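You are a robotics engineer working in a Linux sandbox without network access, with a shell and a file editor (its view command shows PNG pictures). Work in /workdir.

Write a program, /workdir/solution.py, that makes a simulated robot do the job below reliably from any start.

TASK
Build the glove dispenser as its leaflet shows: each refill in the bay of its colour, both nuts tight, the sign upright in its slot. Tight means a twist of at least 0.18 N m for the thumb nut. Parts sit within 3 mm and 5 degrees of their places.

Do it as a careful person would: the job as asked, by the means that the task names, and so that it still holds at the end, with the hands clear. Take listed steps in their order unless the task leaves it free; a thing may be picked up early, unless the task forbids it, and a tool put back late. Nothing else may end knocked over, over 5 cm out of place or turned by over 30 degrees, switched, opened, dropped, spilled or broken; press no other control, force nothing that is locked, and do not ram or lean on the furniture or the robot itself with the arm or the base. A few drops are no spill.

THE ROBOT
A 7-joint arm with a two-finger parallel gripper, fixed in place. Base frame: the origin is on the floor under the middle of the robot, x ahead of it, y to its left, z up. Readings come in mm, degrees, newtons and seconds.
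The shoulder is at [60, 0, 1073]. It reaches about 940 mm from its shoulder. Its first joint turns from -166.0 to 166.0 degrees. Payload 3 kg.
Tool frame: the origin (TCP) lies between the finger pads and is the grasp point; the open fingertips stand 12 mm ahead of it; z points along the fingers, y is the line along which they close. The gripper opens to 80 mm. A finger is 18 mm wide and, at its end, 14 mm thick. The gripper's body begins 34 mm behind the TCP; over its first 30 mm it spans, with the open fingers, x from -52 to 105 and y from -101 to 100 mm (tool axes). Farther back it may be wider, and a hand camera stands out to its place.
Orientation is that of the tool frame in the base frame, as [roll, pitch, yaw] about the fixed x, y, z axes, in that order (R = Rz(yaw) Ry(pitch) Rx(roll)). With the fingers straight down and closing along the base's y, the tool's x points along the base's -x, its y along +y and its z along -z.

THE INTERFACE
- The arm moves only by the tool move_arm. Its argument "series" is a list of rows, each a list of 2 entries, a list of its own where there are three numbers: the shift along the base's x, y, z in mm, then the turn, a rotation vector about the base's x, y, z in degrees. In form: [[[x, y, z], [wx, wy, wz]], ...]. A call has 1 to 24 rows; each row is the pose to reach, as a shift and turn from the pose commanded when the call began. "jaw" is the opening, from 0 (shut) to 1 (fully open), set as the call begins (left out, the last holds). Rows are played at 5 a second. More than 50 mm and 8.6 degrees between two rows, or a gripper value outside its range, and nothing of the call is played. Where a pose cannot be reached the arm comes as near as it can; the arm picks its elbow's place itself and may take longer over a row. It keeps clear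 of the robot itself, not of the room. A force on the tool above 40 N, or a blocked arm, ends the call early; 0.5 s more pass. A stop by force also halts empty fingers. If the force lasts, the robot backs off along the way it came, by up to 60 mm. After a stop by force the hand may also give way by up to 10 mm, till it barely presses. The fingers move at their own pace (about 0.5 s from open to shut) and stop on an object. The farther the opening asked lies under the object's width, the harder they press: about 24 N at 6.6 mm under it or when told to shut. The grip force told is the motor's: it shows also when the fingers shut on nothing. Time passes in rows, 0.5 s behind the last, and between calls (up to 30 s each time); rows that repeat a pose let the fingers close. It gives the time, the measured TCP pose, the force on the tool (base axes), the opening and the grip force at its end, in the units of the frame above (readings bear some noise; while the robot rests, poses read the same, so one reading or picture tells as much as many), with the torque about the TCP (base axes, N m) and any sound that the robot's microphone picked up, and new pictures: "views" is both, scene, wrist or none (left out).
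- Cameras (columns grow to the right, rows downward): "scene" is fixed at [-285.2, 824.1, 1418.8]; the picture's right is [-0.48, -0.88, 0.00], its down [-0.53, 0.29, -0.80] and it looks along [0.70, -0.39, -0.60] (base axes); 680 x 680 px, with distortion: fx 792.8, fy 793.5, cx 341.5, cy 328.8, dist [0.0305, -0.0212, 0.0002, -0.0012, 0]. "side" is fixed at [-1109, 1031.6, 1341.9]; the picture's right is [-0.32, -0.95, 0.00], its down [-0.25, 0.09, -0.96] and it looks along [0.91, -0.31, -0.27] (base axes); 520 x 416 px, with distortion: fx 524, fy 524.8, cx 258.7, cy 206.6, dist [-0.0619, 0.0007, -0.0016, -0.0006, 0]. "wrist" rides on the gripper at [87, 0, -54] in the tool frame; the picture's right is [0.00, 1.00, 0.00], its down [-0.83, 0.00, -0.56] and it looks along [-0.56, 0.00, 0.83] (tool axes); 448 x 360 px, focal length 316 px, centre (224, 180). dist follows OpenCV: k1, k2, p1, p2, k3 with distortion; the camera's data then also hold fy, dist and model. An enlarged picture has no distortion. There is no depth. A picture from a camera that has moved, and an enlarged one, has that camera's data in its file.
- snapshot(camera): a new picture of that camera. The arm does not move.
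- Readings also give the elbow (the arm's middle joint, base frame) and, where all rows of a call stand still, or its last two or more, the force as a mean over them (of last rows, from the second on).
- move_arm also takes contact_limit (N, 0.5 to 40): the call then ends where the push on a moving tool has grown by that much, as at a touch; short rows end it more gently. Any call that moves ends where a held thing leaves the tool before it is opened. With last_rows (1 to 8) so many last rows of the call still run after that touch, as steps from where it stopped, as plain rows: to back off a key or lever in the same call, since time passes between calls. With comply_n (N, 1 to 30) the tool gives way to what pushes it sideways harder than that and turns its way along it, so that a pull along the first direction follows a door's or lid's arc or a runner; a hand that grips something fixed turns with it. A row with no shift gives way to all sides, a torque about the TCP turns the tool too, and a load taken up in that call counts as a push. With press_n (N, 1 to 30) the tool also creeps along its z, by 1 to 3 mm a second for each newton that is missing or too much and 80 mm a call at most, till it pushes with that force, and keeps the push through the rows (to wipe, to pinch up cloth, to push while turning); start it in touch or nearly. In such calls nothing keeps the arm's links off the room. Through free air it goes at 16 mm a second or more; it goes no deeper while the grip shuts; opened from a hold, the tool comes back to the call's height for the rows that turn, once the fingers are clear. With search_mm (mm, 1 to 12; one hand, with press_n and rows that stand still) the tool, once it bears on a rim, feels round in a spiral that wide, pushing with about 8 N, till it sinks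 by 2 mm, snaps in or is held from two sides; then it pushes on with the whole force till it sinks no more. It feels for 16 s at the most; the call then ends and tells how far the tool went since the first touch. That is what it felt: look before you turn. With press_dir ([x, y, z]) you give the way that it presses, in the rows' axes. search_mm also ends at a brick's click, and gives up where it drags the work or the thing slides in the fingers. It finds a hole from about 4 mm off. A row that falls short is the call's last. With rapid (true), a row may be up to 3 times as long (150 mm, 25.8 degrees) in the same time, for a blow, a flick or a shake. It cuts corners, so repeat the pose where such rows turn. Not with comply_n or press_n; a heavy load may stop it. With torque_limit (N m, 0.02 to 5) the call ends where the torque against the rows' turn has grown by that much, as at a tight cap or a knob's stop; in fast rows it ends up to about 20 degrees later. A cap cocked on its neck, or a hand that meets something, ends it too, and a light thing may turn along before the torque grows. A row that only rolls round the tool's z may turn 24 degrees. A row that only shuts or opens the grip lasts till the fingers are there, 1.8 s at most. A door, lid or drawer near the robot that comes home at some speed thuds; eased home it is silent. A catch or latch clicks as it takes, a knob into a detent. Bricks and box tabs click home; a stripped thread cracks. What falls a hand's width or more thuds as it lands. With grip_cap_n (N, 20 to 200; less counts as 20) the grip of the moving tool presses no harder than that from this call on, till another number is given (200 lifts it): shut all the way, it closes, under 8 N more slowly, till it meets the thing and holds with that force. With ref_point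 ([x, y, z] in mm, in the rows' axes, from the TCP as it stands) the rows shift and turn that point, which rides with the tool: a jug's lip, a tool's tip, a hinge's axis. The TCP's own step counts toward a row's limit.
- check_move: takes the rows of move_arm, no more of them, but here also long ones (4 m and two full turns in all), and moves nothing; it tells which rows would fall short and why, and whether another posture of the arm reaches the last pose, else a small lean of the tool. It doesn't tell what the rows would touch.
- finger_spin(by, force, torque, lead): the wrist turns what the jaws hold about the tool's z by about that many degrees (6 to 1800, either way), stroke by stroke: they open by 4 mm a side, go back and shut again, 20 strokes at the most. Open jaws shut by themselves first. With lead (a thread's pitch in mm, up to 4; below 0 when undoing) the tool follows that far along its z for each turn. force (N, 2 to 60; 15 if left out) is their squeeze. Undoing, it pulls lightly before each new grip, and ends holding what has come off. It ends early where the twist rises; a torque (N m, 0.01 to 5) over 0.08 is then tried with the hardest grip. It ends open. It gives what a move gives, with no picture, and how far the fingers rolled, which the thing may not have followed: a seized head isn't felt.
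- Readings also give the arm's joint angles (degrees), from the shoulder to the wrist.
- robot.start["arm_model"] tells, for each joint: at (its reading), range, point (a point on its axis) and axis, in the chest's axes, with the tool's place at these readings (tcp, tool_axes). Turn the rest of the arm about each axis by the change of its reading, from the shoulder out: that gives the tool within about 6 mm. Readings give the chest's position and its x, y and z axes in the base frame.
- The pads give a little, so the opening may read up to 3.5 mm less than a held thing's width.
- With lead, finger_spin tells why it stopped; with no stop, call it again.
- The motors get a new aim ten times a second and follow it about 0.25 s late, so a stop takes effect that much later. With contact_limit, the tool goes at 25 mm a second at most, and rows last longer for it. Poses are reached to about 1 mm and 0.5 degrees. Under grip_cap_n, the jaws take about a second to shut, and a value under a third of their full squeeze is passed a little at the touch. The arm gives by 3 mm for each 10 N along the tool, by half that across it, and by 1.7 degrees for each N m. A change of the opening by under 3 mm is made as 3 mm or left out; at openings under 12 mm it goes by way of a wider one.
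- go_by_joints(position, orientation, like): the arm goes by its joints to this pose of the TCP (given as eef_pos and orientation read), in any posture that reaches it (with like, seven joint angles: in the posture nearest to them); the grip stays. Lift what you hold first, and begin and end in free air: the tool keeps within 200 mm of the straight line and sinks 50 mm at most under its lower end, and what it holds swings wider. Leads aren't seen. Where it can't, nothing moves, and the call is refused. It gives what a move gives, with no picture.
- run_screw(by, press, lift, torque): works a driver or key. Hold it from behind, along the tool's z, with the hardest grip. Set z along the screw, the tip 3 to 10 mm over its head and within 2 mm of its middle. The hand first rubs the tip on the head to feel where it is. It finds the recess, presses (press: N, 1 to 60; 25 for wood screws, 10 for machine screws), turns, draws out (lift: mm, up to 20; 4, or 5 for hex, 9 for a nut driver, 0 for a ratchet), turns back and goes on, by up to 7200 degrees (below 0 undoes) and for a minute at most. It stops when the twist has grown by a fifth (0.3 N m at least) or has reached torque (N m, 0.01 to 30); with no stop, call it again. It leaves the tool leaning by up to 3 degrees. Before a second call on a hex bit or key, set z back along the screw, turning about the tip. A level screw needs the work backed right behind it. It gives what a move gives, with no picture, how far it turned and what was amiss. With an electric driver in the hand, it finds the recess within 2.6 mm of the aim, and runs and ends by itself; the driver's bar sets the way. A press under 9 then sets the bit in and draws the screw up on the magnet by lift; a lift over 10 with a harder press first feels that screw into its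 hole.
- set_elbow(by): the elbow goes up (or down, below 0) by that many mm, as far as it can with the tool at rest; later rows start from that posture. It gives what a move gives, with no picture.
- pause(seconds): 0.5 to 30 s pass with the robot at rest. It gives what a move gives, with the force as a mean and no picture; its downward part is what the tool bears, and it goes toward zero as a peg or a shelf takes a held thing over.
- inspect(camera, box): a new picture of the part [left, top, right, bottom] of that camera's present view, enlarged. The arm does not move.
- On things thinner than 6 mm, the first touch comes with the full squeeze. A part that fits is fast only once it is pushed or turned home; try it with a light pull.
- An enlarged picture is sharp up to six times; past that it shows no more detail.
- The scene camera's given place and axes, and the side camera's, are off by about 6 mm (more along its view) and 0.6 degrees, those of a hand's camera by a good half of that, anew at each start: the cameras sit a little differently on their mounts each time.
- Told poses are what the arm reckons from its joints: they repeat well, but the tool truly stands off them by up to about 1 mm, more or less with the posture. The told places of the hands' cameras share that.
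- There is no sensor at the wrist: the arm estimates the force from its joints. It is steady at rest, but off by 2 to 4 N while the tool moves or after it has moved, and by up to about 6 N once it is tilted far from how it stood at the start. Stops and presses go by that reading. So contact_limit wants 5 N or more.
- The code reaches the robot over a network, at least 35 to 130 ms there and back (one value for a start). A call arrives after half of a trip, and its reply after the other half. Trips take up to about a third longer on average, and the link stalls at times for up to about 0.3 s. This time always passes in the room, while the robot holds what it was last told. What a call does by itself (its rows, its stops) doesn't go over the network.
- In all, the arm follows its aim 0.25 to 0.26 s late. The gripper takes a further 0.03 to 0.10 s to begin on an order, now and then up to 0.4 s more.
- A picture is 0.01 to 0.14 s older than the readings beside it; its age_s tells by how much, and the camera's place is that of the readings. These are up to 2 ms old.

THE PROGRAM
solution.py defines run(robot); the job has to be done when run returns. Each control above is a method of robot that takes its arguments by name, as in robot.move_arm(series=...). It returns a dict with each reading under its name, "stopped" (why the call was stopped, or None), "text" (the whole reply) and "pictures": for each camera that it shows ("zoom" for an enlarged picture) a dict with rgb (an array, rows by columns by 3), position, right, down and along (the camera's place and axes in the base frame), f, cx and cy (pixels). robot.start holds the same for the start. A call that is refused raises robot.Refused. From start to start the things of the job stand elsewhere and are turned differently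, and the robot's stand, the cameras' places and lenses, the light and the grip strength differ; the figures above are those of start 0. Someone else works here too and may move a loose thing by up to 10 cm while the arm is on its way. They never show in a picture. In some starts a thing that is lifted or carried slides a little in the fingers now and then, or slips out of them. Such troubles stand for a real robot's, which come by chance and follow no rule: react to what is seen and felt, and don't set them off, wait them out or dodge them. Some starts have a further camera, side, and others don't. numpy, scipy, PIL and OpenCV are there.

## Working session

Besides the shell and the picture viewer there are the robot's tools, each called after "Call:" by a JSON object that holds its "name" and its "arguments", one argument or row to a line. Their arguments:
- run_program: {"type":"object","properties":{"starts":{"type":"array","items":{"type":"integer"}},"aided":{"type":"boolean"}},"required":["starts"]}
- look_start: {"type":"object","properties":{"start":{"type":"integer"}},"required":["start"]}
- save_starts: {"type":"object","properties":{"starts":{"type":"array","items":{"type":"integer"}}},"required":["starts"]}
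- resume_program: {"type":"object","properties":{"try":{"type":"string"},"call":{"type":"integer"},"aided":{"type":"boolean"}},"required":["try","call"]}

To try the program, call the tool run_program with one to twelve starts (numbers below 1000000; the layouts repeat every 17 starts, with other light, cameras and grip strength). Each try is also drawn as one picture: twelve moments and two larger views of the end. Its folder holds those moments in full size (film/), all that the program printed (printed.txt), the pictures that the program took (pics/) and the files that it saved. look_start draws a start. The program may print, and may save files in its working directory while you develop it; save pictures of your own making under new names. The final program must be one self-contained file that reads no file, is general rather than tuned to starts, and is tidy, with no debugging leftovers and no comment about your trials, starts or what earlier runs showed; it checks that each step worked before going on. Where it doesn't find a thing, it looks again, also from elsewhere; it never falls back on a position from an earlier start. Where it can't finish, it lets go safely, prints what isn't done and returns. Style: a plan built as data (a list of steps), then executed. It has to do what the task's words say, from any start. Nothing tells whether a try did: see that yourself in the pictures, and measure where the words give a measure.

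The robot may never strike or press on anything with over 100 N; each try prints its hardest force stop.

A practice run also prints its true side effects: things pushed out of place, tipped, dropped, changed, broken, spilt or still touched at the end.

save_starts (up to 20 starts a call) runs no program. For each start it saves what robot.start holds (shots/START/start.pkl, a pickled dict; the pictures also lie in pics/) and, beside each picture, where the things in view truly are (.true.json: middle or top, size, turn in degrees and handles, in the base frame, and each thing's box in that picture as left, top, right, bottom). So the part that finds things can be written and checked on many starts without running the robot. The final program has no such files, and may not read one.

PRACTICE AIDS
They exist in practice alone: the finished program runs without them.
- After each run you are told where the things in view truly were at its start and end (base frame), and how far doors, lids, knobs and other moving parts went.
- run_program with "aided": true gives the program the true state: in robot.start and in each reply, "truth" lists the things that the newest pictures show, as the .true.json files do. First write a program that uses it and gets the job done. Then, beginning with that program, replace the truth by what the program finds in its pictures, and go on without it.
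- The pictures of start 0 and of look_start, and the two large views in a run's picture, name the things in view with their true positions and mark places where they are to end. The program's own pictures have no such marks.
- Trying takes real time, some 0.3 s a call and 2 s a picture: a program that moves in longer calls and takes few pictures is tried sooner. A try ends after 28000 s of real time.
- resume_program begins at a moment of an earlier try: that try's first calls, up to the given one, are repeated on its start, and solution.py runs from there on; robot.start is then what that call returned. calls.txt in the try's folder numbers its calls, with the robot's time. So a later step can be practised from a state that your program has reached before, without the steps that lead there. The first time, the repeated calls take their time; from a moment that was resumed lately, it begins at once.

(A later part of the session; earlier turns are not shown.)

```bash
cd /workdir && cat dev/src/d_arm.py dev/src/e_kit.py
```

```text
# ---------------------------------------------------------------- the arm

def rows_of(steps):
    """Rows for the robot. Each turn is told so that it runs on from the one before, also past a half turn."""
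    rows, before = [], NONE
    for step in steps:
        before = min(step[3:], step[3:] - 360 * unit(step[3:]), key=lambda spin: np.linalg.norm(spin - before))
        rows.append([np.round(step[:3], 1).tolist(), np.round(before, 1).tolist()])
    return rows


class Arm:
    """Absolute moves, on top of the robot's relative rows."""

    def __init__(self, robot):
        self.robot = robot
        self.note(robot.start)
        model = robot.start["arm_model"]
        shoulder, elbow, wrist = (np.array(model["point"][k]) for k in (1, 3, 5))
        lever = np.array(model["tcp"]) - wrist
        self.shoulder = np.array(robot.start["chest position"]) + shoulder
        self.span = np.linalg.norm(elbow - shoulder) + np.linalg.norm(wrist - elbow)
        self.wrist_back = lever @ np.array(model["tool_axes"])[:, 2]
        self.wrist_side = np.sqrt(lever @ lever - self.wrist_back ** 2)
        self.roll_range = model["range"][6]

    def note(self, reply):
        self.reply = reply
        self.pose = shift(*reply["eef_pos"])
        self.pose[:3, :3] = Rotation.from_euler("xyz", reply["orientation"], degrees=True).as_matrix()
        self.gap = reply["finger_gap"]
        self.force = np.array(reply["contact_force"])
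        self.joints = reply["joint angles"]
        return reply["stopped"]

    def ask(self, control, **arguments):
        try:
            return getattr(self.robot, control)(**arguments)
        except self.robot.Refused as refusal:
            raise Trouble(f"the robot refused: {refusal}") from refusal

    def rest(self):
        """Wait until the arm stands still."""
        for _ in range(6):
            before = self.pose
            self.note(self.ask("pause", seconds=0.5))
            distance, angle = apart(before, self.pose)
            if distance < 0.3 and angle < 0.2:
                return

    def azimuth(self, point):
        return bearing(point - self.shoulder)

    def posture(self, tool):
        """Reach to spare and the last joint's angle for a tool pose, with the elbow up."""
        arm = carry(inverse(tool), self.shoulder) + Z * self.wrist_back
        spare = self.span - np.hypot(np.hypot(arm[0], arm[1]) - self.wrist_side, arm[2])
        middle = np.mean(self.roll_range)
        return spare, wrap(-bearing(arm) - middle) + middle

    def strain(self, tool):
        """Zero for a pose that is easy to reach, above 10 for one that is out of reach."""
        spare, roll = self.posture(tool)
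        margin = min(roll - self.roll_range[0], self.roll_range[1] - roll)
        return (max(0, 1 - spare / 35) ** 2 + max(0, 1 - margin / 45) ** 2) * 3 + 10 * (spare < 3 or margin < 8)

    def path(self, start, goal, step, swing):
        """Poses along the straight line, rolling the way round that the last joint allows, and kept within reach."""
        about = heading_of(goal) - heading_of(start)
        roll = self.posture(start)[1]
        if start is self.pose:
            roll = self.joints[6] + wrap(roll - self.joints[6])
        wanted = wrap(self.azimuth(goal[:3, 3]) - self.azimuth(start[:3, 3])) - self.posture(goal)[1] + roll
        about = wanted + wrap(about - wanted) if abs(wrap(about)) > 20 else wrap(about)
        rest = difference(start, turn(Z, -about) @ goal)[3:]
        travel = goal[:3, 3] - start[:3, 3]
        count = int(max(1, np.ceil(np.linalg.norm(travel) / step),
                        np.ceil(np.hypot(about, np.linalg.norm(rest)) / swing)))
        poses, spare = [], min(self.posture(start)[0], self.posture(goal)[0], 15)
        for share in np.arange(1, count + 1) / count:
            pose = turn(Z, about * share) @ turn(rest, share) @ start
            pose[:3, 3] = start[:3, 3] + travel * share
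            inward = unit((self.shoulder - pose[:3, 3]) * [1, 1, 0])
            poses.append(shift(*inward * 1.1 * max(0, spare - self.posture(pose)[0])) @ pose)
        return poses

    def reaches(self, goals):
        """Whether the arm could go through these poses, one after the other."""
        poses = [pose for leg in zip([self.pose] + goals, goals) for pose in self.path(*leg, 400, 70)]
        with contextlib.suppress(Trouble):
            reply = self.ask("check_move", series=rows_of(difference(self.pose, pose) for pose in poses))
            return not reply.get("would fall short", "").startswith("row")
        return False

    def play(self, steps, **options):
        """Play rows of shifts and turns. Gives the reason of a stop, or None."""
        return self.note(self.ask("move_arm", series=rows_of(steps), **options))

    def move(self, goal, step=40.0, swing=7.5, **options):
        """Move straight to the goal and make sure of being there."""
        poses, origin = self.path(self.pose, goal, step, swing), self.pose
        for start in range(0, len(poses), 22):
            stretch = poses[start:start + 22]
            stop = self.play([difference(origin, pose) for pose in stretch + stretch[-1:]], **options)
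            origin = stretch[-1]
            distance, angle = apart(self.pose, origin)
            if stop or distance > 8 or angle > 4:
                raise Trouble(stop or "the arm fell short")

    def settle(self, goal, point):
        """Close in on the goal's orientation, then on the place of the given point, as well as the arm resolves them."""
        held = carry(inverse(goal), point)
        self.creep(lambda: np.r_[NONE, difference(self.pose, goal)[3:]], 0.27)
        self.creep(lambda: np.r_[(point - carry(self.pose, held)) * [1, 1, 0], NONE], 0.45)

    def creep(self, error, enough):
        """The arm answers in steps, so ask for a part of the error at a time and keep the best of the answers."""
        asked, answers = np.zeros(6), []
        for _ in range(6):
            answers.append((np.linalg.norm(error()), asked))
            if answers[-1][0] < enough:
                return
            step = error() * (1.0 if answers[-1][0] > 4 * enough else 0.6)
            asked = asked + step
            self.nudge(step)
        best = min(answers, key=first)
        if best[0] < np.linalg.norm(error()) - 0.2 * enough:
            self.nudge(best[1] - asked)

    def nudge(self, step):
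        if stop := self.play([step, step]):
            raise Trouble(stop)

    def slide(self, distance, step, up=Z, **options):
        """Go straight up, or down if the distance is below zero. Gives the reason of a stop, or None."""
        count = int(np.clip(np.ceil(abs(distance) / step), 1, 24))
        return self.play([np.r_[up * distance * (k + 1) / count, NONE] for k in range(count)], **options)

    def unwind(self):
        """Roll the hand until its last joint has ample room for half a turn clockwise."""
        angle = np.clip(self.joints[6], self.roll_range[0] + 60, self.roll_range[1] - 220) - self.joints[6]
        if abs(angle) > 3:
            self.move(spun(self.pose, angle), swing=8.2)

    @property
    def wound_up(self):
        """Whether the shoulder's joints have crept round against each other, so that one may soon meet its end."""
        return abs(self.joints[0] - self.azimuth(self.pose[:3, 3])) > 85

    def unwind_shoulder(self):
        """Rise, and go by the joints to the posture of the start, a little higher up."""
        start = self.robot.start
        position = (np.array(start["eef_pos"]) + Z * 60).tolist()
        self.slide(position[2] - self.pose[2, 3], 25)
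        self.note(self.ask("go_by_joints", position=position, orientation=start["orientation"],
                           like=start["joint angles"]))

    def set_jaws(self, gap):
        """A stop by force halts the fingers, so they are then told once more."""
        for _ in range(2):
            if not self.play([np.zeros(6)] * 2, jaw=float(np.clip(gap / OPENING, 0, 1))):
                return


def clearance(boxes, others):
    """The least distance between two sets of boxes, as their widest gap along a face's or two edges' normal."""
    if not others:
        return 30.0
    (axes, middle, half), (other_axes, other_middle, other_half) = (
        (np.array([pose[:3, :3].T for pose, _ in group]), np.array([pose[:3, 3] for pose, _ in group]),
         np.array([half for _, half in group])) for group in (boxes, others))
    between = other_middle[None] - middle[:, None]
    reach = np.linalg.norm(half, axis=1)[:, None] + np.linalg.norm(other_half, axis=1)[None]
    a, b = np.nonzero(np.linalg.norm(between, axis=2) < reach + 30)
    if not len(a):
        return 30.0
    crossed = np.cross(axes[a][:, :, None], other_axes[b][:, None]).reshape(-1, 9, 3)
    normals = unit(np.concatenate([axes[a], other_axes[b], crossed], axis=1))
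    gaps = (abs(normals @ between[a, b][..., None]) - abs(normals @ axes[a].transpose(0, 2, 1)) @ half[a][..., None]
            - abs(normals @ other_axes[b].transpose(0, 2, 1)) @ other_half[b][..., None])[..., 0]
    gaps[np.linalg.norm(normals, axis=2) < 0.9] = -np.inf
    return float(min(30.0, gaps.max(1).min()))


# ---------------------------------------------------------------- the kit

THREAD = 6.2    # how far over its seat a nut meets its thread
LEAD = 1.0      # how far a nut goes in one turn


@dataclass(eq=False)
class Kind:
    name: str
    shape: Shape
    depth: float            # how far under its top the TCP takes it
    offsets: tuple          # where along it the TCP may take it, the best place first
    entry: float            # how far over its seat it first meets the base
    mark: float             # how far from its middle it meets a stud, or the end of its bay or slot
    leeway: float = 4       # how much wider than it the fingers open to let it go
    leans: tuple = (0,)     # the angles at which it may stand in its seat
    round: bool = False
    drilled: bool = True    # whether it goes over studs, and not between walls

    @property
    def width(self):
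        return 2 * self.shape.half[0]

    @property
    def foot(self):
        return -Z * self.shape.half[2]

    @property
    def flips(self):
        """The turns about its length after which it is as good as before."""
        return [turn(Y, angle) for angle in ((0, 180) if self.drilled and not self.round else (0,))]

    def across(self, grip):
        """Its size between the fingers."""
        return 2 * self.shape.half[np.argmax(abs(grip[1, :3]))]

    def opening(self, grip):
        return min(OPENING, self.across(grip) + 10)

    def resting(self, pose, height):
        return raised(pose, height - lowest([(pose, self.shape.half)]))

    def attitudes(self):
        """Ways in which it may lie after a fall."""
        if self.round:
            return [np.eye(4)]
        if self is SIGN:
            return [turn(X, slope) for slope in (0, 7, -7)]
        rolls = np.arange(0, 181 / len(self.flips), 22.5)
        return [turn(X, slope) @ turn(Y, roll) for slope in (0, 20, -20, 40, -40) for roll in rolls] + [turn(X, 90)]

    def snags(self):
        """Ways in which it may hang over its seat, by one end or by both, as poses of its foot."""
        if self.round:
            return []
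        height = min(self.entry, SLOT_TOP)
        slope = np.degrees(height / (2 * self.shape.half[1]))
        return [shift(0, end * along, height / 2) @ turn(X, end * slope)
                for along in ((0,) if self.drilled else (3, 10, 18)) for end in (1, -1)] + [shift(z=6), shift(z=12)]

    def corner(self, grip):
        """The point of its foot that meets the base on the camera's side."""
        return self.foot + Y * self.mark * np.sign(grip[0, 1])


CHEEK = Kind("cheek", drilled_shape((9, 60, 36.5), STUD_Y, "white"), 11, (0, 14, 26, 38, 46, 52), STUD_TOP, STUD_Y)
REFILLS = {colour: Kind(f"{colour} refill", refill_shape(colour), 4.5, (0, 14, 28, 40, 46, 51), 11, 59,
                        drilled=False) for colour in REFILL_COLOURS}
BAR = Kind("keeper bar", drilled_shape((12, 119, 5), STUD_X, "grey"), -4, (42, 50, 58, 66, 74, 82), STUD_TOP - 73, STUD_X)
NUT = Kind("thumb nut", nut_shape(), -2, (0,), STUD_TOP - 83 - THREAD, 0, leeway=12, round=True)
SIGN = Kind("sign", sign_shape(), 13, (14, 26, 38), SLOT_TOP, 75, leeway=20, leans=(0, 3.3, -3.3), drilled=False)
KIT = (SIGN, *REFILLS.values(), CHEEK, CHEEK, BAR, NUT, NUT)


def places(colours):
    """The kind of part and its seat for each place on a base whose bays have these colours, from the left."""
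    found = {"keeper bar": (BAR, shift(0, STUD_Y, 78) @ turn(Z, 90)),
             "sign": (SIGN, shift(0, SLOT_Y, 67.5) @ turn(Z, 90))}
    for side, x in (("left", -STUD_X), ("right", STUD_X)):
        found[f"{side} cheek"] = CHEEK, shift(x, 0, 36.5)
        found[f"{side} thumb nut"] = NUT, shift(x, STUD_Y, 90.5 + THREAD)
    for x, colour in zip((-BAY_PITCH, 0, BAY_PITCH), colours):
        found[f"{colour} refill"] = REFILLS[colour], shift(x, 0, 36)
    return found


@dataclass(eq=False)
class Part:
    kind: Kind
    pose: np.ndarray = None     # where it is, if that is known
    last: np.ndarray = None     # where it was before it was taken or went missing
    home: np.ndarray = None     # where it was first seen
    grip: np.ndarray = None     # its pose in the tool's frame, while it is held
    seat: np.ndarray = None     # its pose on the base, once it is fitted
    caught: bool = False        # whether it has failed to go in

    @property
    def fallen(self):
        return self.seat is None and self.kind is not SIGN and self.pose[2, 2] < np.cos(np.radians(2.5))

    def forget(self):
        self.pose, self.last = None, self.last if self.pose is None else self.pose

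    def boxes(self):
        if self.kind.round:
            return [(self.pose @ turn(Z, angle), np.array([13, 5.4, 7.5])) for angle in (0, 45, 90, 135)]
        return boxes_of(self.kind.shape, self.pose)
```

```bash
cd /workdir && cat dev/src/f_bench.py
```

```text
# ---------------------------------------------------------------- looking at the bench

SURE = 0.7      # the share of a thing's edges that a picture must bear out
ROAM = 430      # how far from the base the hand may go for a look
LEDGES = (2, 22, 82)    # heights over the table at which a fallen part may lie: on a tray, on the bays, on other parts


class Bench:
    """What is known of the things on the table, and the looks that keep it up to date."""

    def __init__(self, arm, start):
        self.arm, self.park = arm, arm.pose
        self.lens = inverse(arm.pose) @ Picture(start["pictures"]["wrist"]).told
        self.mount = np.eye(4)
        self.base = self.base_shape = self.colours = None
        self.parts = [Part(kind) for kind in KIT]
        self.sign = self.parts[KIT.index(SIGN)]

    @property
    def table(self):
        return self.base[2, 3] - PLATE_HEIGHT if self.base is not None else self.arm.shoulder[2] - 300

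    @property
    def held(self):
        return next((part for part in self.parts if part.grip is not None), None)

    def safe_height(self, tool):
        """The least height of the TCP at which the hand, turned like this, and its load pass over everything."""
        part, turned = self.held, at_height(tool, 0)
        hang = -lowest(placed(finger_boxes(OPENING) + body_boxes(), turned))
        return self.table + 160 + max(hang, 5 - lowest(boxes_of(part.kind.shape, turned @ part.grip)) if part else 0)

    def boxes(self, without=None, base=True, fitted=True):
        """Solid boxes of the things whose places are known."""
        known = [part for part in self.parts
                 if part.pose is not None and part is not without and (fitted or part.seat is None)]
        return [box for part in known for box in part.boxes()] + (boxes_of(self.base_shape, self.base) if base else [])

    def picture(self, data):
        return Picture(data, self.mount, placed(finger_boxes(self.arm.gap), self.arm.pose))

    def snap(self):
        self.arm.rest()
        if self.held:
            self.held.pose = self.arm.pose @ self.held.grip
        return self.picture(self.arm.ask("snapshot", camera="wrist")["pictures"]["wrist"])

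    def zoom(self, whole, points, margin):
        """An enlarged picture of the part of the present view that holds the points."""
        pixels = np.clip(whole.project(np.array(points))[0], 0, whole.size)
        half = whole.size / 2 * np.clip(((np.ptp(pixels, axis=0) + 2 * margin) / whole.size).max(), 1 / 6, 0.8)
        middle = np.clip((pixels.min(0) + pixels.max(0)) / 2, half, whole.size - half)
        box = [int(value) for value in np.r_[middle - half, middle + half]]
        return self.picture(self.arm.ask("inspect", camera="wrist", box=box)["pictures"]["zoom"])

    def travel(self, goal):
        """Go up, across and down to the goal. An empty hand opens on the way."""
        arm, safe = self.arm, max(self.safe_height(self.arm.pose), self.safe_height(goal))
        options = {} if self.held else {"jaw": 1.0}
        if np.linalg.norm(difference(arm.pose, goal)[:2]) > 15 or apart(arm.pose, goal)[1] > 10:
            if arm.wound_up and not self.held:
                arm.unwind_shoulder()
            if arm.pose[2, 3] < safe - 3:
                arm.move(at_height(arm.pose, safe), step=30)
            if goal[2, 3] < safe - 3:
                arm.move(at_height(goal, safe), **options)
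        arm.move(goal, **options)

    def view_pose(self, target, side, distance, tilt):
        """The tool's pose for a look at the target. The side turns the camera round it, from the robot's side."""
        built_in = np.degrees(np.arccos(self.lens[2, 2]))
        tool = hand_pose(NONE, self.arm.azimuth(target) + 180 + side, tilt - built_in)
        camera = tool @ self.lens
        return shift(*(target - camera[:3, 2] * distance - camera[:3, 3])) @ tool

    def side_of(self, target):
        """The side from which the hand, turned as it is, would look at a target."""
        return wrap(heading_of(self.arm.pose) - self.arm.azimuth(target) - 180)

    def look_at(self, target, side, distance, tilt):
        """Take a picture from the view asked for, or from the nearest one that the arm reaches with ease."""
        side = self.side_of(target) if side is None else side
        options = [(self.view_pose(target, side * share, distance, tilt + more), 3 * (1 - share) + more / 15)
                   for share in (1, 0.85, 0.7, 0.5, 0) for more in (0, 6, 12, 18, 24, 30)]
        tool = min(options, key=lambda option: self.arm.strain(option[0]) + option[1])[0]
        if self.base is not None:
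            out = difference(self.base, tool)[:3] * [1, 1, 0]
            tool = shift(*(unit(out) * min(0, ROAM - np.linalg.norm(out)))) @ tool
        self.travel(at_height(tool, max(tool[2, 3], self.safe_height(tool))))
        return self.snap()

    def around(self, point, swing, radius):
        """The point of the table at a radius from the shoulder, swung round it from the given point."""
        return carry(turn(Z, self.arm.azimuth(point) + swing), X * radius) + [*self.arm.shoulder[:2], self.table]

    # the base

    def assembly(self, colours):
        """The shape of the base with all that has been fitted to it."""
        shape = base_shape(colours)
        for part in self.parts:
            if part.seat is not None:
                shape.add(part.kind.shape, part.seat)
        return shape

    def place_base(self, pose):
        self.base = pose
        for part in self.parts:
            if part.seat is not None:
                part.pose = pose @ part.seat

    def spot_base(self, picture):
        """Seek the base in a picture, by its labels and near its last place. Gives its fit, or None."""
        guesses = [guess for guess in label_rows(picture) if self.colours in (None, guess[1])]
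        guesses += [(pose, self.colours) for pose in near(self.base, 8)] if self.base is not None else []
        boxes = boxes_of(self.held.kind.shape, self.arm.pose @ self.held.grip) if self.held else []
        fits = [(fit_shape([picture], self.assembly(colours), pose, (20, 20, 30, 2, 2, 10), boxes, (6, *RADII)), colours)
                for pose, colours in guesses]
        fit, colours = max(fits, key=lambda entry: entry[0].score, default=(Fit(None), None))
        if fit.support < SURE or fit.seen < 0.25:
            return None
        self.colours, self.base_shape = colours, base_shape(colours)
        self.place_base(level(fit.pose))
        return fit

    def find_base(self):
        """Look for the base with the scene camera; failing that, with the hand camera from several places."""
        self.travel(self.park)
        scene = Picture(self.arm.ask("snapshot", camera="scene")["pictures"]["scene"])
        if self.spot_base(scene):
            return
        aim = scene.eye + scene.camera[:3, 2] * (self.table - scene.eye[2]) / scene.camera[2, 2]
        for swing, radius in itertools.product((0, 18, -18, 36, -36), (620, 460)):
            target = self.around(aim if self.base is None else self.base[:3, 3], swing, radius)
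            if self.spot_base(self.look_at(target, 0, 440, 24)):
                return
        raise BaseMoved("the base is nowhere to be seen")

    def follow_base(self):
        """Find the base again after it has been moved."""
        height = self.base[2, 3]
        self.find_base()
        self.place_base(at_height(self.base, height))
        for side in (0, 60, -60):
            if self.spot_base(self.look_at(self.base[:3, 3], side, 380, 34)):
                self.place_base(at_height(self.base, height))
                return
        raise BaseMoved("the base does not show clearly")

    def calibrate(self):
        """Find how the hand camera sits, from looks at the base from all sides and at the fingers."""
        sightings = []
        for side, tilt in ((-85, 30), (0, 46), (0, 10), (80, 26), (165, 19)):
            picture = self.look_at(self.base[:3, 3], side, 310, tilt)
            if fit := self.spot_base(picture):
                sightings.append((picture, fit, np.diag([0.6, 0.6, 0.6, 0.06, 0.06, 0.06]) ** 2, None))
        if len(sightings) < 3:
            raise BaseMoved("the base did not show clearly from all sides")
        self.solve_mount(sightings)
        whole, tool = self.snap(), self.arm.pose
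        pads = [self.zoom(whole, carry(tool, [[9, side * (self.arm.gap / 2 + 7), 0]]), 45) for side in (1, -1)]
        for pad in pads:
            pad.fingers = []
        fit = best_fit(pads, finger_shape(self.arm.gap), [tool @ shift(z=back) for back in (0, 2, -2, 4, -4)],
                       (2, 2, 2, 0.02, 0.02, 0.02), [], 1, (2, 1.2, 0.7, 0.4, 0.3))
        if fit.support > 0.8:
            self.solve_mount(sightings + [(pads[0], fit, np.diag([0.6, 0.6, 0.4, 9, 9, 9]) ** 2, tool)])

    def solve_mount(self, sightings):
        """Sightings are a picture, a fit, its further uncertainty and the thing's pose if that is known."""
        weights = [np.linalg.cholesky(np.linalg.inv(np.linalg.inv(fit.information) + noise)).T
                   for _, fit, noise, _ in sightings]

        def residuals(values):
            mount, base = from_twist(values[:6]), level(self.base) @ from_twist(values[6:])
            errors = [weight @ difference(picture.told @ mount @ inverse(picture.camera) @ fit.pose,
                                          base if known is None else known)
                      for (picture, fit, _, known), weight in zip(sightings, weights)]
            return np.concatenate(errors + [values[:6] / [4, 4, 8, 0.4, 0.4, 0.4], values[9:11] / 0.3])

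        solution = least_squares(residuals, np.zeros(12))
        if abs(solution.fun).max() > 8:
            raise Trouble("the looks at the base disagree")
        self.mount, self.base = from_twist(solution.x[:6]), level(self.base) @ from_twist(solution.x[6:])

    def refit_base(self, pictures, in_front=()):
        """Bring the base's pose up to date, as the camera sees it from here."""
        fit = best_fit(pictures, self.assembly(self.colours), near(self.base, 4), (1.5, 1.5, 0.7, 0.05, 0.05, 0.3),
                       self.boxes(base=False, fitted=False) + list(in_front), 0.8, (3, 2, 1.2, 0.8, 0.6))
        if fit.support < 0.6:
            raise BaseMoved("the base is not where it was")
        self.place_base(fit.pose)

    def refine_base(self, close_up):
        """Shift the base's pose so that it is right for the spot that an enlarged picture shows."""
        fit = fit_shape([close_up], self.base_shape, self.base, (1, 1, 0.4, 0.01, 0.01, 0.01), self.boxes(base=False),
                        (1.2, 0.8, 0.5, 0.4))
        if fit.support > SURE:
            self.place_base(fit.pose)

    # the parts in their seats

    def look_twice(self, target, side, distance, in_front=()):
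        """Two pictures from sides well apart, their cameras set true to each other by the edges of the base."""
        one = self.look_at(target, side, distance, 26)
        self.refit_base([one], in_front)
        over_base, side = inverse(self.base) @ one.camera, self.side_of(target)
        other = self.look_at(target, side - np.copysign(70, side), distance, 26)
        self.refit_base([other], in_front)
        one.camera = self.base @ over_base
        return [one, other]

    def pose_at_seat(self, part, seat, pictures):
        """The part's pose if the pictures show it in its seat or snagged over it, or else None."""
        kind, foot = part.kind, self.base @ seat @ shift(*part.kind.foot)
        guesses = [foot @ way @ shift(*-kind.foot) for way in [turn(Y, lean) for lean in kind.leans] + kind.snags()]
        slack = (1.5, 1.5, 1.5, 1, 1, 0.01) if kind.round else (3, 3, 2, 1.5, 1.5, 1.5)
        fit = best_fit(pictures, kind.shape, guesses, slack, self.boxes(without=part), 0.9)
        clear = fit.support > (0.3 if kind is NUT else 0.6)     # a black nut hardly stands out from a dark table
        return fit.pose if clear and fit.colour > 0.4 and fit.seen > 0.15 else None

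    def sits(self, kind, pose, seat):
        if pose is None:
            return False
        distance, angle = apart(pose @ shift(*kind.foot), self.base @ seat @ shift(*kind.foot))
        return distance < 3 and angle < 4.3

    def book(self, part, seat):
        part.seat, part.pose = seat, self.base @ seat

    def check_seat(self, part, seat):
        """Look at a seat. Book the part as fitted if it sits there, or note its pose if it has snagged."""
        kind = part.kind
        for side in (None, -np.copysign(35, self.side_of(self.base[:3, 3]))):
            place = self.base @ seat
            pictures = self.look_twice(carry(place, -kind.foot), side, 240, boxes_of(kind.shape, place))
            pose = self.pose_at_seat(part, seat, pictures)
            if self.sits(kind, pose, seat):
                off = to_twist(inverse(self.base @ seat) @ pose)
                self.book(part, seat @ from_twist(off * [1, 1, 0, 0, kind is SIGN, 1]))
                return True
            if pose is not None and not kind.round:
                part.seat, part.pose = None, pose
        return False

    def check_all(self):
        """Make sure that every part is still in its seat."""
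        unseen = list(self.parts)
        for side in (35, -80, 80):
            pictures = self.look_twice(carry(self.base, Z * 60), side, 320)
            unseen = [part for part in unseen
                      if not self.sits(part.kind, self.pose_at_seat(part, part.seat, pictures), part.seat)]
            if not unseen:
                return
        raise Trouble("not seen in place: " + ", ".join(part.kind.name for part in unseen))

    # the loose parts

    def see_loose(self, part):
        """Make sure that a part still stands where it was, and bring its pose up to date."""
        pictures = [self.snap()]
        if part.kind.round:
            pictures.append(self.zoom(pictures[0], [part.pose[:3, 3]], 60))
        slack = {NUT: (4, 4, 1.5, 0.5, 0.5, 0.01), SIGN: (4, 4, 0.1, 0.1, 1, 4)}.get(part.kind, (4, 4, 1.5, 0.5, 0.5, 4))
        fit = best_fit(pictures, part.kind.shape, near(part.pose, 4), slack, self.boxes(without=part), 0.85,
                       axes=part.pose[:3, :3])
        if fit.support < (0.58 if part.kind in (NUT, SIGN) else SURE) or fit.colour < 0.45:
            raise (Trouble if part.seat is None else BaseMoved)(f"the {part.kind.name} is not where it was")
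        part.pose = fit.pose

    def accept(self, part, fits, colour):
        """Place a part by the best of the fits that are clear and lie where nothing else is known to be."""
        others = self.boxes(without=part)
        fits = [fit for fit in fits if fit.support > SURE and fit.colour > colour and fit.seen > 0.6
                and clearance(Part(part.kind, fit.pose).boxes(), others) > -3]
        part.pose = max(fits, key=lambda fit: fit.score, default=Fit(None)).pose

    def spot_part(self, part, picture, middle, reach):
        """Seek a part that stands upright within reach of a point of the table."""
        kind, boxes = part.kind, self.boxes(without=part)
        rest = kind.resting(np.eye(4), self.table + TRAY_FLOOR)
        guesses = search_picture(picture, kind.shape, [rest], middle, reach, 1 if kind.round else 180, 6)
        slack = (10, 10, 2, 0.5, 0.5, 0.01 if kind.round else 10)
        self.accept(part, [fit_shape([picture], kind.shape, guess, slack, boxes) for guess in guesses], 0.75)

    def spot_fallen(self, part, side):
        """Seek a part in any attitude round the place where it was lost, and fit it to looks from three sides."""
        kind, boxes, others = part.kind, self.boxes(without=part), self.boxes(without=part, base=False)
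        slack = (12, 12, 12, 10, 10, 0.01 if kind.round else 10)
        target = np.r_[part.last[:2, 3], self.table + 30]
        picture = self.look_at(target, side, 390, 10)
        rests = [kind.resting(pose, self.table + height) for pose in kind.attitudes() for height in LEDGES]
        guesses = [guess for guess in search_picture(picture, kind.shape, rests, target, 150, 1 if kind.round else 360, 3)
                   if clearance([(guess, kind.shape.half)], others) > -8]
        fits = [fit_shape([picture], kind.shape, guess, slack, boxes, (6, *RADII)) for guess in guesses[:60]]
        fits = sorted(fits, key=lambda fit: -fit.score)[:6]
        if not fits:
            return
        pictures = [picture] + [self.look_at(fits[0].pose[:3, 3], side + more, 330, 30) for more in (70, -70)]
        sight = unit(fits[0].pose[:3, 3] - picture.eye)
        self.accept(part, [best_fit(pictures, kind.shape, [shift(*sight * far) @ fit.pose for far in (0, 7, -7, 14, -14)],
                                    slack, boxes, 0.85) for fit in fits], 0.55)
        if part.pose is not None:
            part.pose = max((part.pose @ flip for flip in kind.flips), key=lambda pose: pose[2, 2])

    def missing(self):
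        return [part for part in self.parts if part.pose is None]

    def confirm(self, part, side):
        """A drawing on the leaflet may pass for a nut from one side, but not from two."""
        place = part.pose[:3, 3]
        for other in (side + 45, side - 45):
            self.spot_part(part, self.look_at(place, other, 400, 22), place, 6)
            if part.pose is not None:
                return

    def scan(self, target, side, distance):
        """Take one look for the missing parts, first at their last places, so that none is taken for another."""
        sought = self.missing()
        picture = self.look_at(target, side, distance, 20)
        for part in sought:
            if part.last is not None:
                self.spot_part(part, picture, part.last[:3, 3], 10)
        for part in self.missing():
            self.spot_part(part, picture, target, 300)
        for part in sought:
            if part.kind is NUT and part.pose is not None:
                self.confirm(part, side)
            if part.home is None:
                part.home = part.pose

    def survey(self):
        """Find all the parts: where they last were, fallen near there, or anywhere on the table."""
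        middle = self.base[:3, 3]
        radius = np.linalg.norm((middle - self.arm.shoulder)[:2])
        for side in (0, 70, -70):
            lost = [part for part in self.missing() if part.last is not None]
            for part in lost:
                if part.pose is None:
                    self.scan(np.r_[part.last[:2, 3], self.table], side, 400)
            for part in lost:
                if part.pose is None and part.kind is not SIGN:
                    self.spot_fallen(part, side)
            for further, swing in itertools.product((60, 190, -90), (30, -30, 0)):
                if not self.missing():
                    return
                self.scan(self.around(middle, swing * 620 / max(radius, 500), radius + further), side, 440)
        if self.missing():
            raise Trouble("nowhere to be seen: " + ", ".join(part.kind.name for part in self.missing()))
```

```bash
cd /workdir && cat dev/src/g_build.py
```

```text
# ---------------------------------------------------------------- handling the parts

TOUCH = 10      # the push, in N, that ends a part's way down
TWIST = 0.27    # the twist, in N m, that ends a nut's way down its thread
IN_PAD_PLANE = np.array([1, 0, 1, 0, 1, 0])
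PITCHES = (0, 7, 14, 20, 26, -8, -16)
CARRY = 153     # how far over the plate a part's foot is carried
HOVER = 12      # how far over its entry a part is lined up
UNFIT = 10      # the cost of a pose that the hand cannot take


@dataclass
class Grasp:
    tool: np.ndarray = None     # the tool's pose that takes the part
    grip: np.ndarray = None     # the part's pose in the tool's frame
    gap: float = None           # the opening on the way in
    seat: np.ndarray = None     # the part's place on the base, either way round
    cost: float = UNFIT


class Builder:
    """Takes parts, brings them to their seats and checks the outcome."""

    def __init__(self, robot):
        self.arm = Arm(robot)
        self.bench = Bench(self.arm, robot.start)
        self.seat = None        # the place on the base of the part in hand
        self.blocked = []       # the tool's poses that it could not come down to

    # taking

    def risk(self, tool, gap, obstacles):
        """Zero where the hand has room and reach to spare, UNFIT or more where it does not fit."""
        room = clearance(placed(body_boxes(), tool), obstacles)
        finger_room = clearance(placed(finger_boxes(gap), tool), obstacles)
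        return (self.arm.strain(tool) + 4 * max(0, 1 - room / 14) ** 2 + max(0, 1 - finger_room / 5)
                + UNFIT * (room < 2 or finger_room < 0.5))

    def seat_risk(self, kind, seat, grip, obstacles):
        viewing = self.viewing_pose(kind, seat, grip, kind.entry + HOVER)
        return (self.risk(self.bench.base @ seat @ inverse(grip), kind.width + 6, obstacles)
                + min(3, self.arm.strain(viewing) / 2))

    def setbacks(self, tool):
        """How often the fingers have met something on their way to about this pose."""
        return sum(apart(tool, other)[0] < 10 and abs(tool[:3, 1] @ other[:3, 1]) > 0.8 for other in self.blocked)

    def plan_grasp(self, part, seat):
        """The grasp that suits both the part's present place and its seat.

        The bar may be taken from one side with wide open fingers, but not so that one ends up behind the tray's rim.
        """
        kind, obstacles = part.kind, self.bench.boxes(without=part)
        inward = unit(difference(part.pose, self.bench.sign.home)[:3])
        spins = [turn(Z, angle) for angle in range(0, 360, 10 if kind.round else 180)]
        sides = (0, 6, -6, 12, -12, 18, -18) if kind is BAR else (0,)
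        holds = [(0.4 * rank + abs(pitch) / 14,
                  hand_pose((0, offset, kind.shape.half[2] - kind.depth + abs(pitch) / 6), 90, pitch))
                 for rank, offset in enumerate(kind.offsets) for pitch in ((0,) if kind.round else PITCHES)]
        ways = sorted(((3 / extra + abs(side) / 8, side, kind.width + extra + 2 * abs(side))
                       for side in sides for extra in (8, 12, 18)), key=first)
        best = Grasp()
        for awkward, hold in sorted(holds, key=first):
            cost, place = min(((awkward + self.seat_risk(kind, seat @ spin, inverse(hold), obstacles), seat @ spin)
                               for spin in spins), key=first)
            for (more, side, gap), spin in itertools.product(ways, spins):
                lying = level(part.pose) @ spin
                if cost + more < best.cost and side * np.sign(lying[:3, 0] @ inward) >= -6:
                    tool = lying @ shift(side) @ hold
                    roll = abs(wrap(heading_of(tool) - heading_of(self.arm.pose)))
                    total = cost + more + self.risk(tool, gap, obstacles) + 1.5 * self.setbacks(tool) + roll / 450
                    if total < best.cost:
                        best = Grasp(tool, inverse(hold), gap, place, total)
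        return best

    def surround(self, part, seat):
        """Set the open fingers round a part, with looks at it on the way. Gives the grasp."""
        arm, bench, kind = self.arm, self.bench, part.kind
        above = None
        for _ in range(4):
            grasp = self.plan_grasp(part, seat)
            if grasp.tool is None:
                raise Trouble(f"no room to take the {kind.name}")
            if above is not None and np.all(np.array(apart(raised(grasp.tool, 60), above)) < (15, 11)):
                break
            above = raised(grasp.tool, 60)
            bench.travel(above)
            bench.see_loose(part)
        clear = kind.depth + FINGER_TIP + 8
        arm.move(raised(grasp.tool, clear), step=20, jaw=grasp.gap / OPENING)
        hold = inverse(level(part.pose)) @ grasp.tool
        bench.see_loose(part)
        grasp.tool = level(part.pose) @ hold
        self.come_down(grasp.tool, clear, kind)
        return grasp

    def come_down(self, tool, distance, kind):
        """Lower the open fingers round a part, from a distance over the tool's pose."""
        start = backed_off(tool, distance)
        up = difference(tool, start)[:3] / distance
        self.arm.settle(start, start[:3, 3])
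        if self.arm.slide(difference(self.arm.pose, tool)[:3] @ up, 5, up, contact_limit=7):
            self.blocked.append(tool)
            raise Trouble(f"the fingers met something on their way round the {kind.name}")

    def take(self, part, grasp):
        """Shut the fingers that stand round a part, and lift it."""
        arm = self.arm
        arm.set_jaws(0)
        if not self.holds(part.kind, grasp.grip):
            self.blocked.append(grasp.tool)
            raise Trouble(f"the fingers missed the {part.kind.name}")
        part.grip = from_twist(to_twist(inverse(arm.pose) @ grasp.tool) * IN_PAD_PLANE) @ grasp.grip
        part.last, self.seat = arm.pose @ part.grip, grasp.seat
        if stop := arm.slide(25, 6):
            raise Trouble(stop)

    def holds(self, kind, grip):
        width = kind.across(grip)
        return max(width - 4, width / 2) < self.arm.gap < width + 1.5

    # standing a fallen part up

    def turning_costs(self, part, poses, holds):
        """What each hold costs with the part at each of the poses. The wrist had better not lean over the far side."""
        bench, kind, costs = self.bench, part.kind, []
        for pose in poses:
            own, outward = [(pose, kind.shape.half)], carry(turn(Z, self.arm.azimuth(pose[:3, 3])), X)
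            floor = shift(*pose[:2, 3], min(lowest(own), bench.table + TRAY_FLOOR) - 10), np.array([400, 400, 10])
            obstacles = bench.boxes(without=part) + own + [floor]
            for awkward, hold in itertools.chain(*holds):
                tool = pose @ hold
                risk = self.risk(tool, kind.opening(inverse(hold)), obstacles) if tool[2, 2] < -0.4 else UNFIT
                lean = 3 * (1 + tool[2, 2]) ** 2 + 8 * min(0, tool[:3, 2] @ outward) ** 2
                costs.append(risk + awkward + lean + 3 * self.setbacks(tool) if risk < UNFIT else np.inf)
        return np.reshape(costs, (len(poses), len(holds), len(holds[0])))

    def plan_turn(self, part):
        """A grasp of a fallen part and where to set it down: upright, or else on end or on its side for a next turn."""
        bench, kind, half = self.bench, part.kind, part.kind.shape.half
        homes = [level(other.home) @ turn(Z, angle) for other in bench.parts for angle in (0, 180)
                 if abs(other.kind.shape.half[1] - half[1]) < 5]
        holds = [[(abs(along) / 150 + (8 - depth) / 16,
                   turn(Y, roll) @ hand_pose((0, along, half[0 if roll % 180 else 2] - depth), heading, pitch))
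                  for along in min(half[1] - 9, 50) * np.array([0, 0.5, -0.5, 1, -1]) for depth in (8, 1, -3)]
                 for roll in (0, 90, 180, 270) for heading in (90, -90) for pitch in range(-60, 61, 15)]
        stages = [kind.flips] + [[turn(axis, 90), turn(axis, -90)] for axis in (X, Y) if half[0] < half[2]]
        rests, onward = [], np.zeros((0, len(holds), len(holds[0])))
        for ways in stages:
            poses = [kind.resting(home @ way, bench.table + TRAY_FLOOR) for home in homes for way in ways]
            poses = [pose for pose in poses if clearance([(pose, half)], bench.boxes(without=part)) > 6]
            costs = self.turning_costs(part, poses, holds)
            if ways is not stages[0]:
                costs += (costs + onward.min(0, initial=np.inf)).min((1, 2), keepdims=True) + UNFIT
            rests, onward = rests + poses, np.concatenate([onward, costs])
        totals = self.turning_costs(part, [part.pose], holds) + onward
        for cost, goal, way in sorted((costs.min(), *index) for index in np.ndindex(totals.shape[:2])
                                      for costs in [totals[index]] if costs.min() < np.inf)[:60]:
            hold, rest = holds[way][totals[goal, way].argmin()][1], rests[goal]
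            tools = [part.pose @ hold, rest @ hold]
            over = [at_height(tool, bench.table + 260) for tool in tools]
            if self.arm.reaches([over[0], tools[0], *over, tools[1]]):
                return Grasp(tools[0], inverse(hold), kind.opening(inverse(hold)), cost=cost), rest
        raise Trouble(f"no way to stand the {kind.name} up")

    def stand_up(self, part):
        """Take a fallen part, turn it and set it down at a cleared place."""
        grasp, rest = self.plan_turn(part)
        self.bench.travel(backed_off(grasp.tool, 55))
        self.bench.see_loose(part)
        grasp.tool = part.pose @ inverse(grasp.grip)
        self.arm.move(backed_off(grasp.tool, 45), step=20, jaw=grasp.gap / OPENING)
        self.come_down(grasp.tool, 45, part.kind)
        self.take(part, grasp)
        self.set_down(rest)
        self.get_clear()
        part.forget()

    def tidy(self):
        """Find the loose parts, and stand up those that have fallen over."""
        for _ in range(5):
            self.bench.survey()
            fallen = [part for part in self.bench.parts if part.fallen]
            if not fallen:
                return
            self.stand_up(max(fallen, key=lambda part: part.pose[2, 3]))
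        raise Trouble("the parts do not stay upright")

    # bringing to the seat

    def see_load(self, pictures):
        """Bring the held part's pose in the fingers up to date. The sign shows edge-on, which hides how low it hangs."""
        bench, part, tool = self.bench, self.bench.held, self.arm.pose
        sinks = (0,) if part.kind is SIGN else (0, 6, -6)
        slack = (2, 1.5, 2, 0.5, 1.5, 0.01) if part.kind.round else (4, 1.5, max(sinks) / 2 + 0.05, 0.35, 4, 0.25)
        slips = sorted(itertools.product((0, 7, -7), sinks, (0, 6, -6, 12, -12)), key=np.linalg.norm)
        guesses = [tool @ shift(x, 0, z) @ turn(Y, pitch) @ part.grip for x, z, pitch in slips]
        fit = best_fit(pictures, part.kind.shape, guesses, slack, boxes_of(bench.base_shape, bench.base), 0.8,
                       (*RADII, 0.4), tool[:3, :3])
        if fit.support < 0.55 or not self.holds(part.kind, part.grip):
            raise BadGrip(f"the {part.kind.name} does not sit in the fingers as it should")
        part.grip, part.pose = inverse(tool) @ fit.pose, fit.pose

    def over_seat(self, height):
        """The tool's pose that holds the part at a height over its seat."""
        return self.bench.base @ raised(self.seat, height) @ inverse(self.bench.held.grip)

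    def off_seat(self):
        """The held part's shift and turn from its seat, in the seat's axes."""
        return to_twist(inverse(self.bench.base @ self.seat) @ self.arm.pose @ self.bench.held.grip)

    def entry_point(self, kind, seat, grip):
        """Where the part's end on the camera's side first meets the base."""
        return carry(self.bench.base @ raised(seat, kind.entry), kind.corner(grip))

    def viewing_pose(self, kind, seat, grip, height):
        """Over the seat, but held back or aside so that the camera sees the entry past the part."""
        base, entry = self.bench.base, self.entry_point(kind, seat, grip)
        tool = base @ raised(seat, height) @ inverse(grip)
        if kind is BAR:
            return tool @ shift(y=26 * np.sign((base[:3, 3] - entry) @ tool[:3, 1]))
        camera = tool @ self.bench.lens
        sight, forward = camera[:3, :3] @ [0, -0.46, 1], unit(tool[:3, 0] * [1, 1, 0])
        back = (camera[:3, 3] + sight * (entry[2] - camera[2, 3]) / sight[2] - entry) @ forward
        return shift(*(-np.clip(back, 0, 60 if kind.round else 25) * forward)) @ tool

    def sight(self, height, go):
        """Go to a height over the seat and look at the held part and the base. Gives the close-up of the entry."""
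        arm, bench, part = self.arm, self.bench, self.bench.held
        kind, over = part.kind, self.over_seat(height)
        aside = difference(over, self.viewing_pose(kind, self.seat, part.grip, height))[:3]
        options = [shift(*(aside * share)) @ over for share in (1, 0.8, 0.6, 0.4, 0.2)]
        go(next((pose for pose in options if arm.strain(pose) < UNFIT), over))
        whole, entry, corner = bench.snap(), self.entry_point(kind, self.seat, part.grip), kind.corner(part.grip)
        if kind.round or kind is BAR:
            close, own = bench.zoom(whole, [entry], 45), bench.zoom(whole, [carry(part.pose, corner - kind.foot)], 70)
        else:
            close = own = bench.zoom(whole, [entry, carry(part.pose, corner)], 50)
        self.see_load([whole, own])
        bench.refit_base([whole, close])
        if self.risk(self.over_seat(4), kind.width, bench.boxes(without=part)) >= UNFIT:
            raise BadGrip(f"the hand cannot bring the {kind.name} home with this grip")
        return close

    def gauge(self):
        """Feel how low the sign hangs, by a light touch on the wall of its slot."""
        arm, sign = self.arm, self.bench.held
        self.hover(self.over_seat(SLOT_TOP + 9) @ shift(y=4), SIGN.foot)
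        if not arm.slide(-17, 1, contact_limit=6):
            raise Trouble("the sign misses the wall of its slot")
        sign.grip = shift(z=self.off_seat()[2] - SLOT_TOP + 1) @ sign.grip
        arm.slide(HOVER, 3)

    def line_up(self):
        """Bring the held part near its entry, by looks from two heights."""
        kind = self.bench.held.kind
        self.sight(CARRY - carry(self.seat, kind.foot)[2], self.bench.travel)
        if kind is SIGN:
            self.gauge()
        self.bench.refine_base(self.sight(kind.entry + HOVER, self.arm.move))

    def hover(self, goal, point):
        """Come down to a pose just over the entry, with the given point of the held part true to its place."""
        arm = self.arm
        arm.move(raised(goal, 5), step=15, swing=3)
        arm.slide(goal[2, 3] - arm.pose[2, 3], 4)
        arm.settle(goal, carry(goal @ self.bench.held.grip, point))

    def lower(self, push):
        """Lower the held part until it bears, slowly near its seat."""
        for end, step in ((6, 4), (-3, 1.5)):
            height = self.off_seat()[2]
            if height > end + 2 and self.arm.slide(end - height, step, contact_limit=push):
                return

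    def set_in(self):
        """Lower the held part squarely."""
        kind = self.bench.held.kind
        self.hover(self.over_seat(kind.entry + 4), kind.foot)
        if not self.arm.slide(-9, 2, contact_limit=TOUCH):
            self.lower(TOUCH)

    def tip_in(self):
        """Wiggle one corner of the held part between the walls, push it to their end, and bring the other end down."""
        part = self.bench.held
        corner, entry = part.kind.corner(part.grip), part.kind.entry
        end = np.sign(corner[1])

        def tipped(across, along, height, tilt=3.0):
            pose = shift(across, end * along, height) @ shift(*corner) @ turn(X, -end * tilt) @ shift(*-corner)
            return self.bench.base @ self.seat @ pose @ inverse(part.grip)

        start = tipped(0, -2.5, entry + 2)
        wiggle = [tipped(2 * np.sin(k * np.pi / 4), -2.5, entry + 2 - k / 4) for k in range(1, 25)]
        finish = [tipped(0, along, entry - 4) for along in (-1.5, -0.5, 0.5, 1.5, 2, 2)]
        finish += [tipped(0, 2, height) for height in np.linspace(entry - 5, 3, 6)]
        finish += [tipped(0, 2 * share, 3, 3 * share) for share in (0.8, 0.6, 0.4, 0.2, 0)]
        self.hover(start, corner)
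        for origin, poses in ((start, wiggle), (wiggle[-1], finish)):
            if self.arm.play([difference(origin, pose) for pose in poses], contact_limit=1.2 * TOUCH):
                return
        self.lower(TOUCH)

    def feel_round(self):
        self.arm.play([np.zeros(6)] * 5, press_n=10, search_mm=3, press_dir=[0, 0, -1])

    def straighten(self, height):
        """Set the held part true about the point where it has entered: a cheek's stud, or the middle of its foot."""
        arm, part = self.arm, self.bench.held
        pivot = part.kind.foot + Z * min(part.kind.entry - height, 2 * part.kind.shape.half[2]) / 2
        pivot = carry(part.grip, pivot + Y * STUD_Y * self.seat[1, 1] * (part.kind is CHEEK))
        goal = self.over_seat(height + 2)
        goal = shift(*(carry(arm.pose, pivot) - carry(goal, pivot))[:2]) @ goal
        arm.move(goal, step=3, swing=1)
        arm.settle(goal, carry(goal, pivot))

    def insert(self):
        """Bring the held part into its seat. Where it catches on a stud, feel round; where it jams, set it true."""
        arm, bench, part = self.arm, self.bench, self.bench.held
        kind, jam = part.kind, np.inf
        if kind is SIGN or part.caught and not kind.drilled:
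            self.tip_in()
        else:
            self.set_in()
        for _ in range(6):
            whole = bench.snap()
            self.see_load([whole, bench.zoom(whole, [arm.pose[:3, 3]], 70)] if kind.round else [whole])
            off = self.off_seat()
            aside, height, tilt = np.linalg.norm(off[:2]), off[2], abs(off[3]) * (not kind.round)
            highest = height + kind.mark * np.radians(tilt)
            if height > -3.5 and highest < (4.5 if kind.drilled else kind.entry - 5) and aside < 7:
                return
            entered = highest < kind.entry - 3
            if not kind.drilled or highest < 4.5 or tilt > 8 or not entered and (aside > 2.5 or tilt > 2):
                break
            if entered and height < jam - 2:
                jam = height
                self.straighten(height)
                self.lower(1.5 * TOUCH)
            else:
                self.feel_round()
        part.caught = True
        raise Trouble(f"the {kind.name} does not go into its place")

    def open_round(self, kind, width):
        """Open in two steps, so that the fingers neither swing out against a neighbour nor flick the sign over."""
        arm = self.arm
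        if kind is SIGN:
            arm.set_jaws(width + 3.5)
            arm.note(arm.ask("pause", seconds=1.5))
        else:
            arm.set_jaws(arm.gap - 1)
        arm.set_jaws(width + kind.leeway)

    def let_go(self):
        arm, part = self.arm, self.bench.held
        if arm.force[2] > 5:
            arm.slide(0.3 * (arm.force[2] - 3), 1)
        width = part.kind.across(part.grip)
        part.pose, part.grip = arm.pose @ part.grip, None
        self.open_round(part.kind, width)

    def set_down(self, pose):
        """Set the held part down at a pose away from its seat."""
        arm, part = self.arm, self.bench.held
        tool = pose @ inverse(part.grip)
        self.bench.travel(raised(tool, 25))
        arm.settle(raised(tool, 25), carry(pose, part.kind.foot) + Z * 25)
        arm.slide(-35, 2, contact_limit=TOUCH)
        if part.kind is SIGN and arm.pose[2, 3] > tool[2, 3] + 5:
            self.feel_round()
        self.let_go()

    def fell_home(self, part, seat):
        """Whether a part that was lost over its seat sits in it."""
        aside = np.linalg.norm(difference(part.last, self.bench.base @ seat)[:2])
        with contextlib.suppress(BaseMoved):
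            return aside < 30 and self.bench.check_seat(part, seat)
        return False

    def fit(self, place):
        """Bring a part to the named place, and make sure that it sits there."""
        bench = self.bench
        kind, seat = places(bench.colours)[place]
        if not bench.held:
            loose = [part for part in bench.parts if part.kind is kind and part.seat is None]
            if any(part.pose is None and self.fell_home(part, seat) for part in loose):
                return
            self.tidy()
            part = min(loose, key=lambda part: self.plan_grasp(part, seat).cost)
            self.take(part, self.surround(part, seat))
        part = bench.held
        self.line_up()
        self.insert()
        self.let_go()
        if kind is NUT:
            bench.book(part, self.seat)
            return
        part.forget()
        self.arm.slide(40, 8)
        if not bench.check_seat(part, self.seat):
            raise Trouble(f"the {kind.name} does not sit in its place")

    def steady(self, place):
        """The slot lets the sign lean. If it does, stand it upright between the nearly shut fingers."""
        arm, bench = self.arm, self.bench
        sign, seat = bench.sign, places(bench.colours)[place][1]
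        for _ in range(3):
            if not bench.check_seat(sign, seat, (50, -50, 0)):
                raise Trouble("the sign does not sit in its place")
            if apart(sign.seat, seat)[1] < 1.7:
                return
            sign.pose = bench.base @ seat
            tool = self.plan_grasp(sign, seat).tool
            if tool is None:
                raise Trouble("no room to reach the sign")
            bench.travel(raised(tool, 40))
            self.come_down(tool, 40, SIGN)
            self.open_round(SIGN, SIGN.width)
            arm.slide(40, 8)
        raise Trouble("the sign does not stay upright")

    # the nuts

    def follow_nut(self, nut, home):
        """Keep the open fingers level with a nut on its stud. Gives the nut's height over its home."""
        arm, bench = self.arm, self.bench
        bench.see_loose(nut)
        point = carry(nut.pose, -NUT.foot - Z * NUT.depth)
        if np.linalg.norm((point - arm.pose[:3, 3])[:2]) < 3.5:
            point[:2] = arm.pose[:2, 3]
        tool = hand_pose(point, heading_of(arm.pose))
        arm.move(tool, step=5)
        arm.settle(tool, point)
        height = (inverse(bench.base @ home) @ nut.pose)[2, 3]
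        nut.seat = raised(home, height)
        return height

    def run_down(self, nut, distance):
        """Turn a nut on in strokes of half a turn, so far down its thread or until its twist rises."""
        arm, start = self.arm, self.arm.pose[2, 3]
        stroke = [np.r_[-Z * LEAD / 2, -Z * 180] * row / 22 for row in (*range(1, 23), 22)]
        for _ in range(int(np.ceil(2 * distance / LEAD))):
            arm.unwind()
            arm.set_jaws(0)
            stop = arm.play(stroke, torque_limit=TWIST)
            arm.set_jaws(NUT.width + NUT.leeway)
            if stop:
                break
        nut.pose = raised(nut.pose, arm.pose[2, 3] - start)

    def stands_fast(self):
        """Turn a nut on with the hardest grip. Once it stands fast, its facets ripple through the pads."""
        arm = self.arm
        arm.set_jaws(0)
        gaps = []
        for angle in (55, 7, 7, 7, 7, 7, 7, 7):
            arm.move(spun(arm.pose, angle))
            gaps.append(arm.gap)
        arm.set_jaws(NUT.width + NUT.leeway)
        return np.diff(gaps).max() > 0.15 and np.diff(gaps).min() < -0.15

    def tighten(self, place):
        """Spin the nut at the named place down its stud until it takes the full twist."""
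        arm, bench = self.arm, self.bench
        home = raised(places(bench.colours)[place][1], -THREAD)
        nut = next(part for part in bench.parts if part.seat is not None and apart(part.seat, home)[0] < 12)
        if apart(arm.pose, nut.pose)[0] > 20:
            self.surround(nut, nut.seat)
        arm.set_jaws(NUT.width + NUT.leeway)
        for _ in range(10):
            arm.unwind()
            height = self.follow_nut(nut, home)
            if height < 2 and self.stands_fast():
                break
            self.run_down(nut, np.clip(height + 1, 0.5, 4))
        else:
            raise Trouble("the thumb nut does not come tight")
        arm.slide(40, 8)
        if not bench.check_seat(nut, home):
            raise Trouble("the thumb nut does not sit in its place")

    # the other steps

    def find(self, thing):
        {"base": self.bench.find_base, "parts": self.bench.survey}[thing]()

    def calibrate(self, _):
        self.bench.calibrate()

    def check(self, _):
        self.bench.check_all()

    def withdraw(self, _):
        self.bench.travel(self.bench.park)

    def get_clear(self):
        """Take stock of what the fingers hold, and rise over everything."""
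        arm, bench, part = self.arm, self.bench, self.bench.held
        arm.rest()
        if part and not self.holds(part.kind, part.grip):
            part.pose, part.grip = arm.pose @ part.grip, None
        if not bench.held and arm.reply["finger_force"] > 5:
            arm.set_jaws(arm.gap + 12)
        arm.slide(max(5, bench.safe_height(arm.pose) - arm.pose[2, 3]), 8)

    def put_back(self):
        """Set the held part down where it was taken from."""
        self.set_down(self.bench.held.last)
        self.get_clear()

    def recover(self, trouble):
        """Make ready for another attempt at a step."""
        arm, bench = self.arm, self.bench
        self.get_clear()
        if bench.held and (isinstance(trouble, BadGrip) or self.seat is None):
            self.put_back()
        if not bench.held:
            for part in bench.parts:
                if part.seat is None:
                    part.forget()
        if bench.base is not None and isinstance(trouble, BaseMoved):
            bench.follow_base()

    def give_up(self):
        """Put down what is held and get the hand out of the way."""
        for _ in range(ATTEMPTS):
            with contextlib.suppress(Trouble):
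                self.get_clear()
                if self.bench.held:
                    self.put_back()
                return
```

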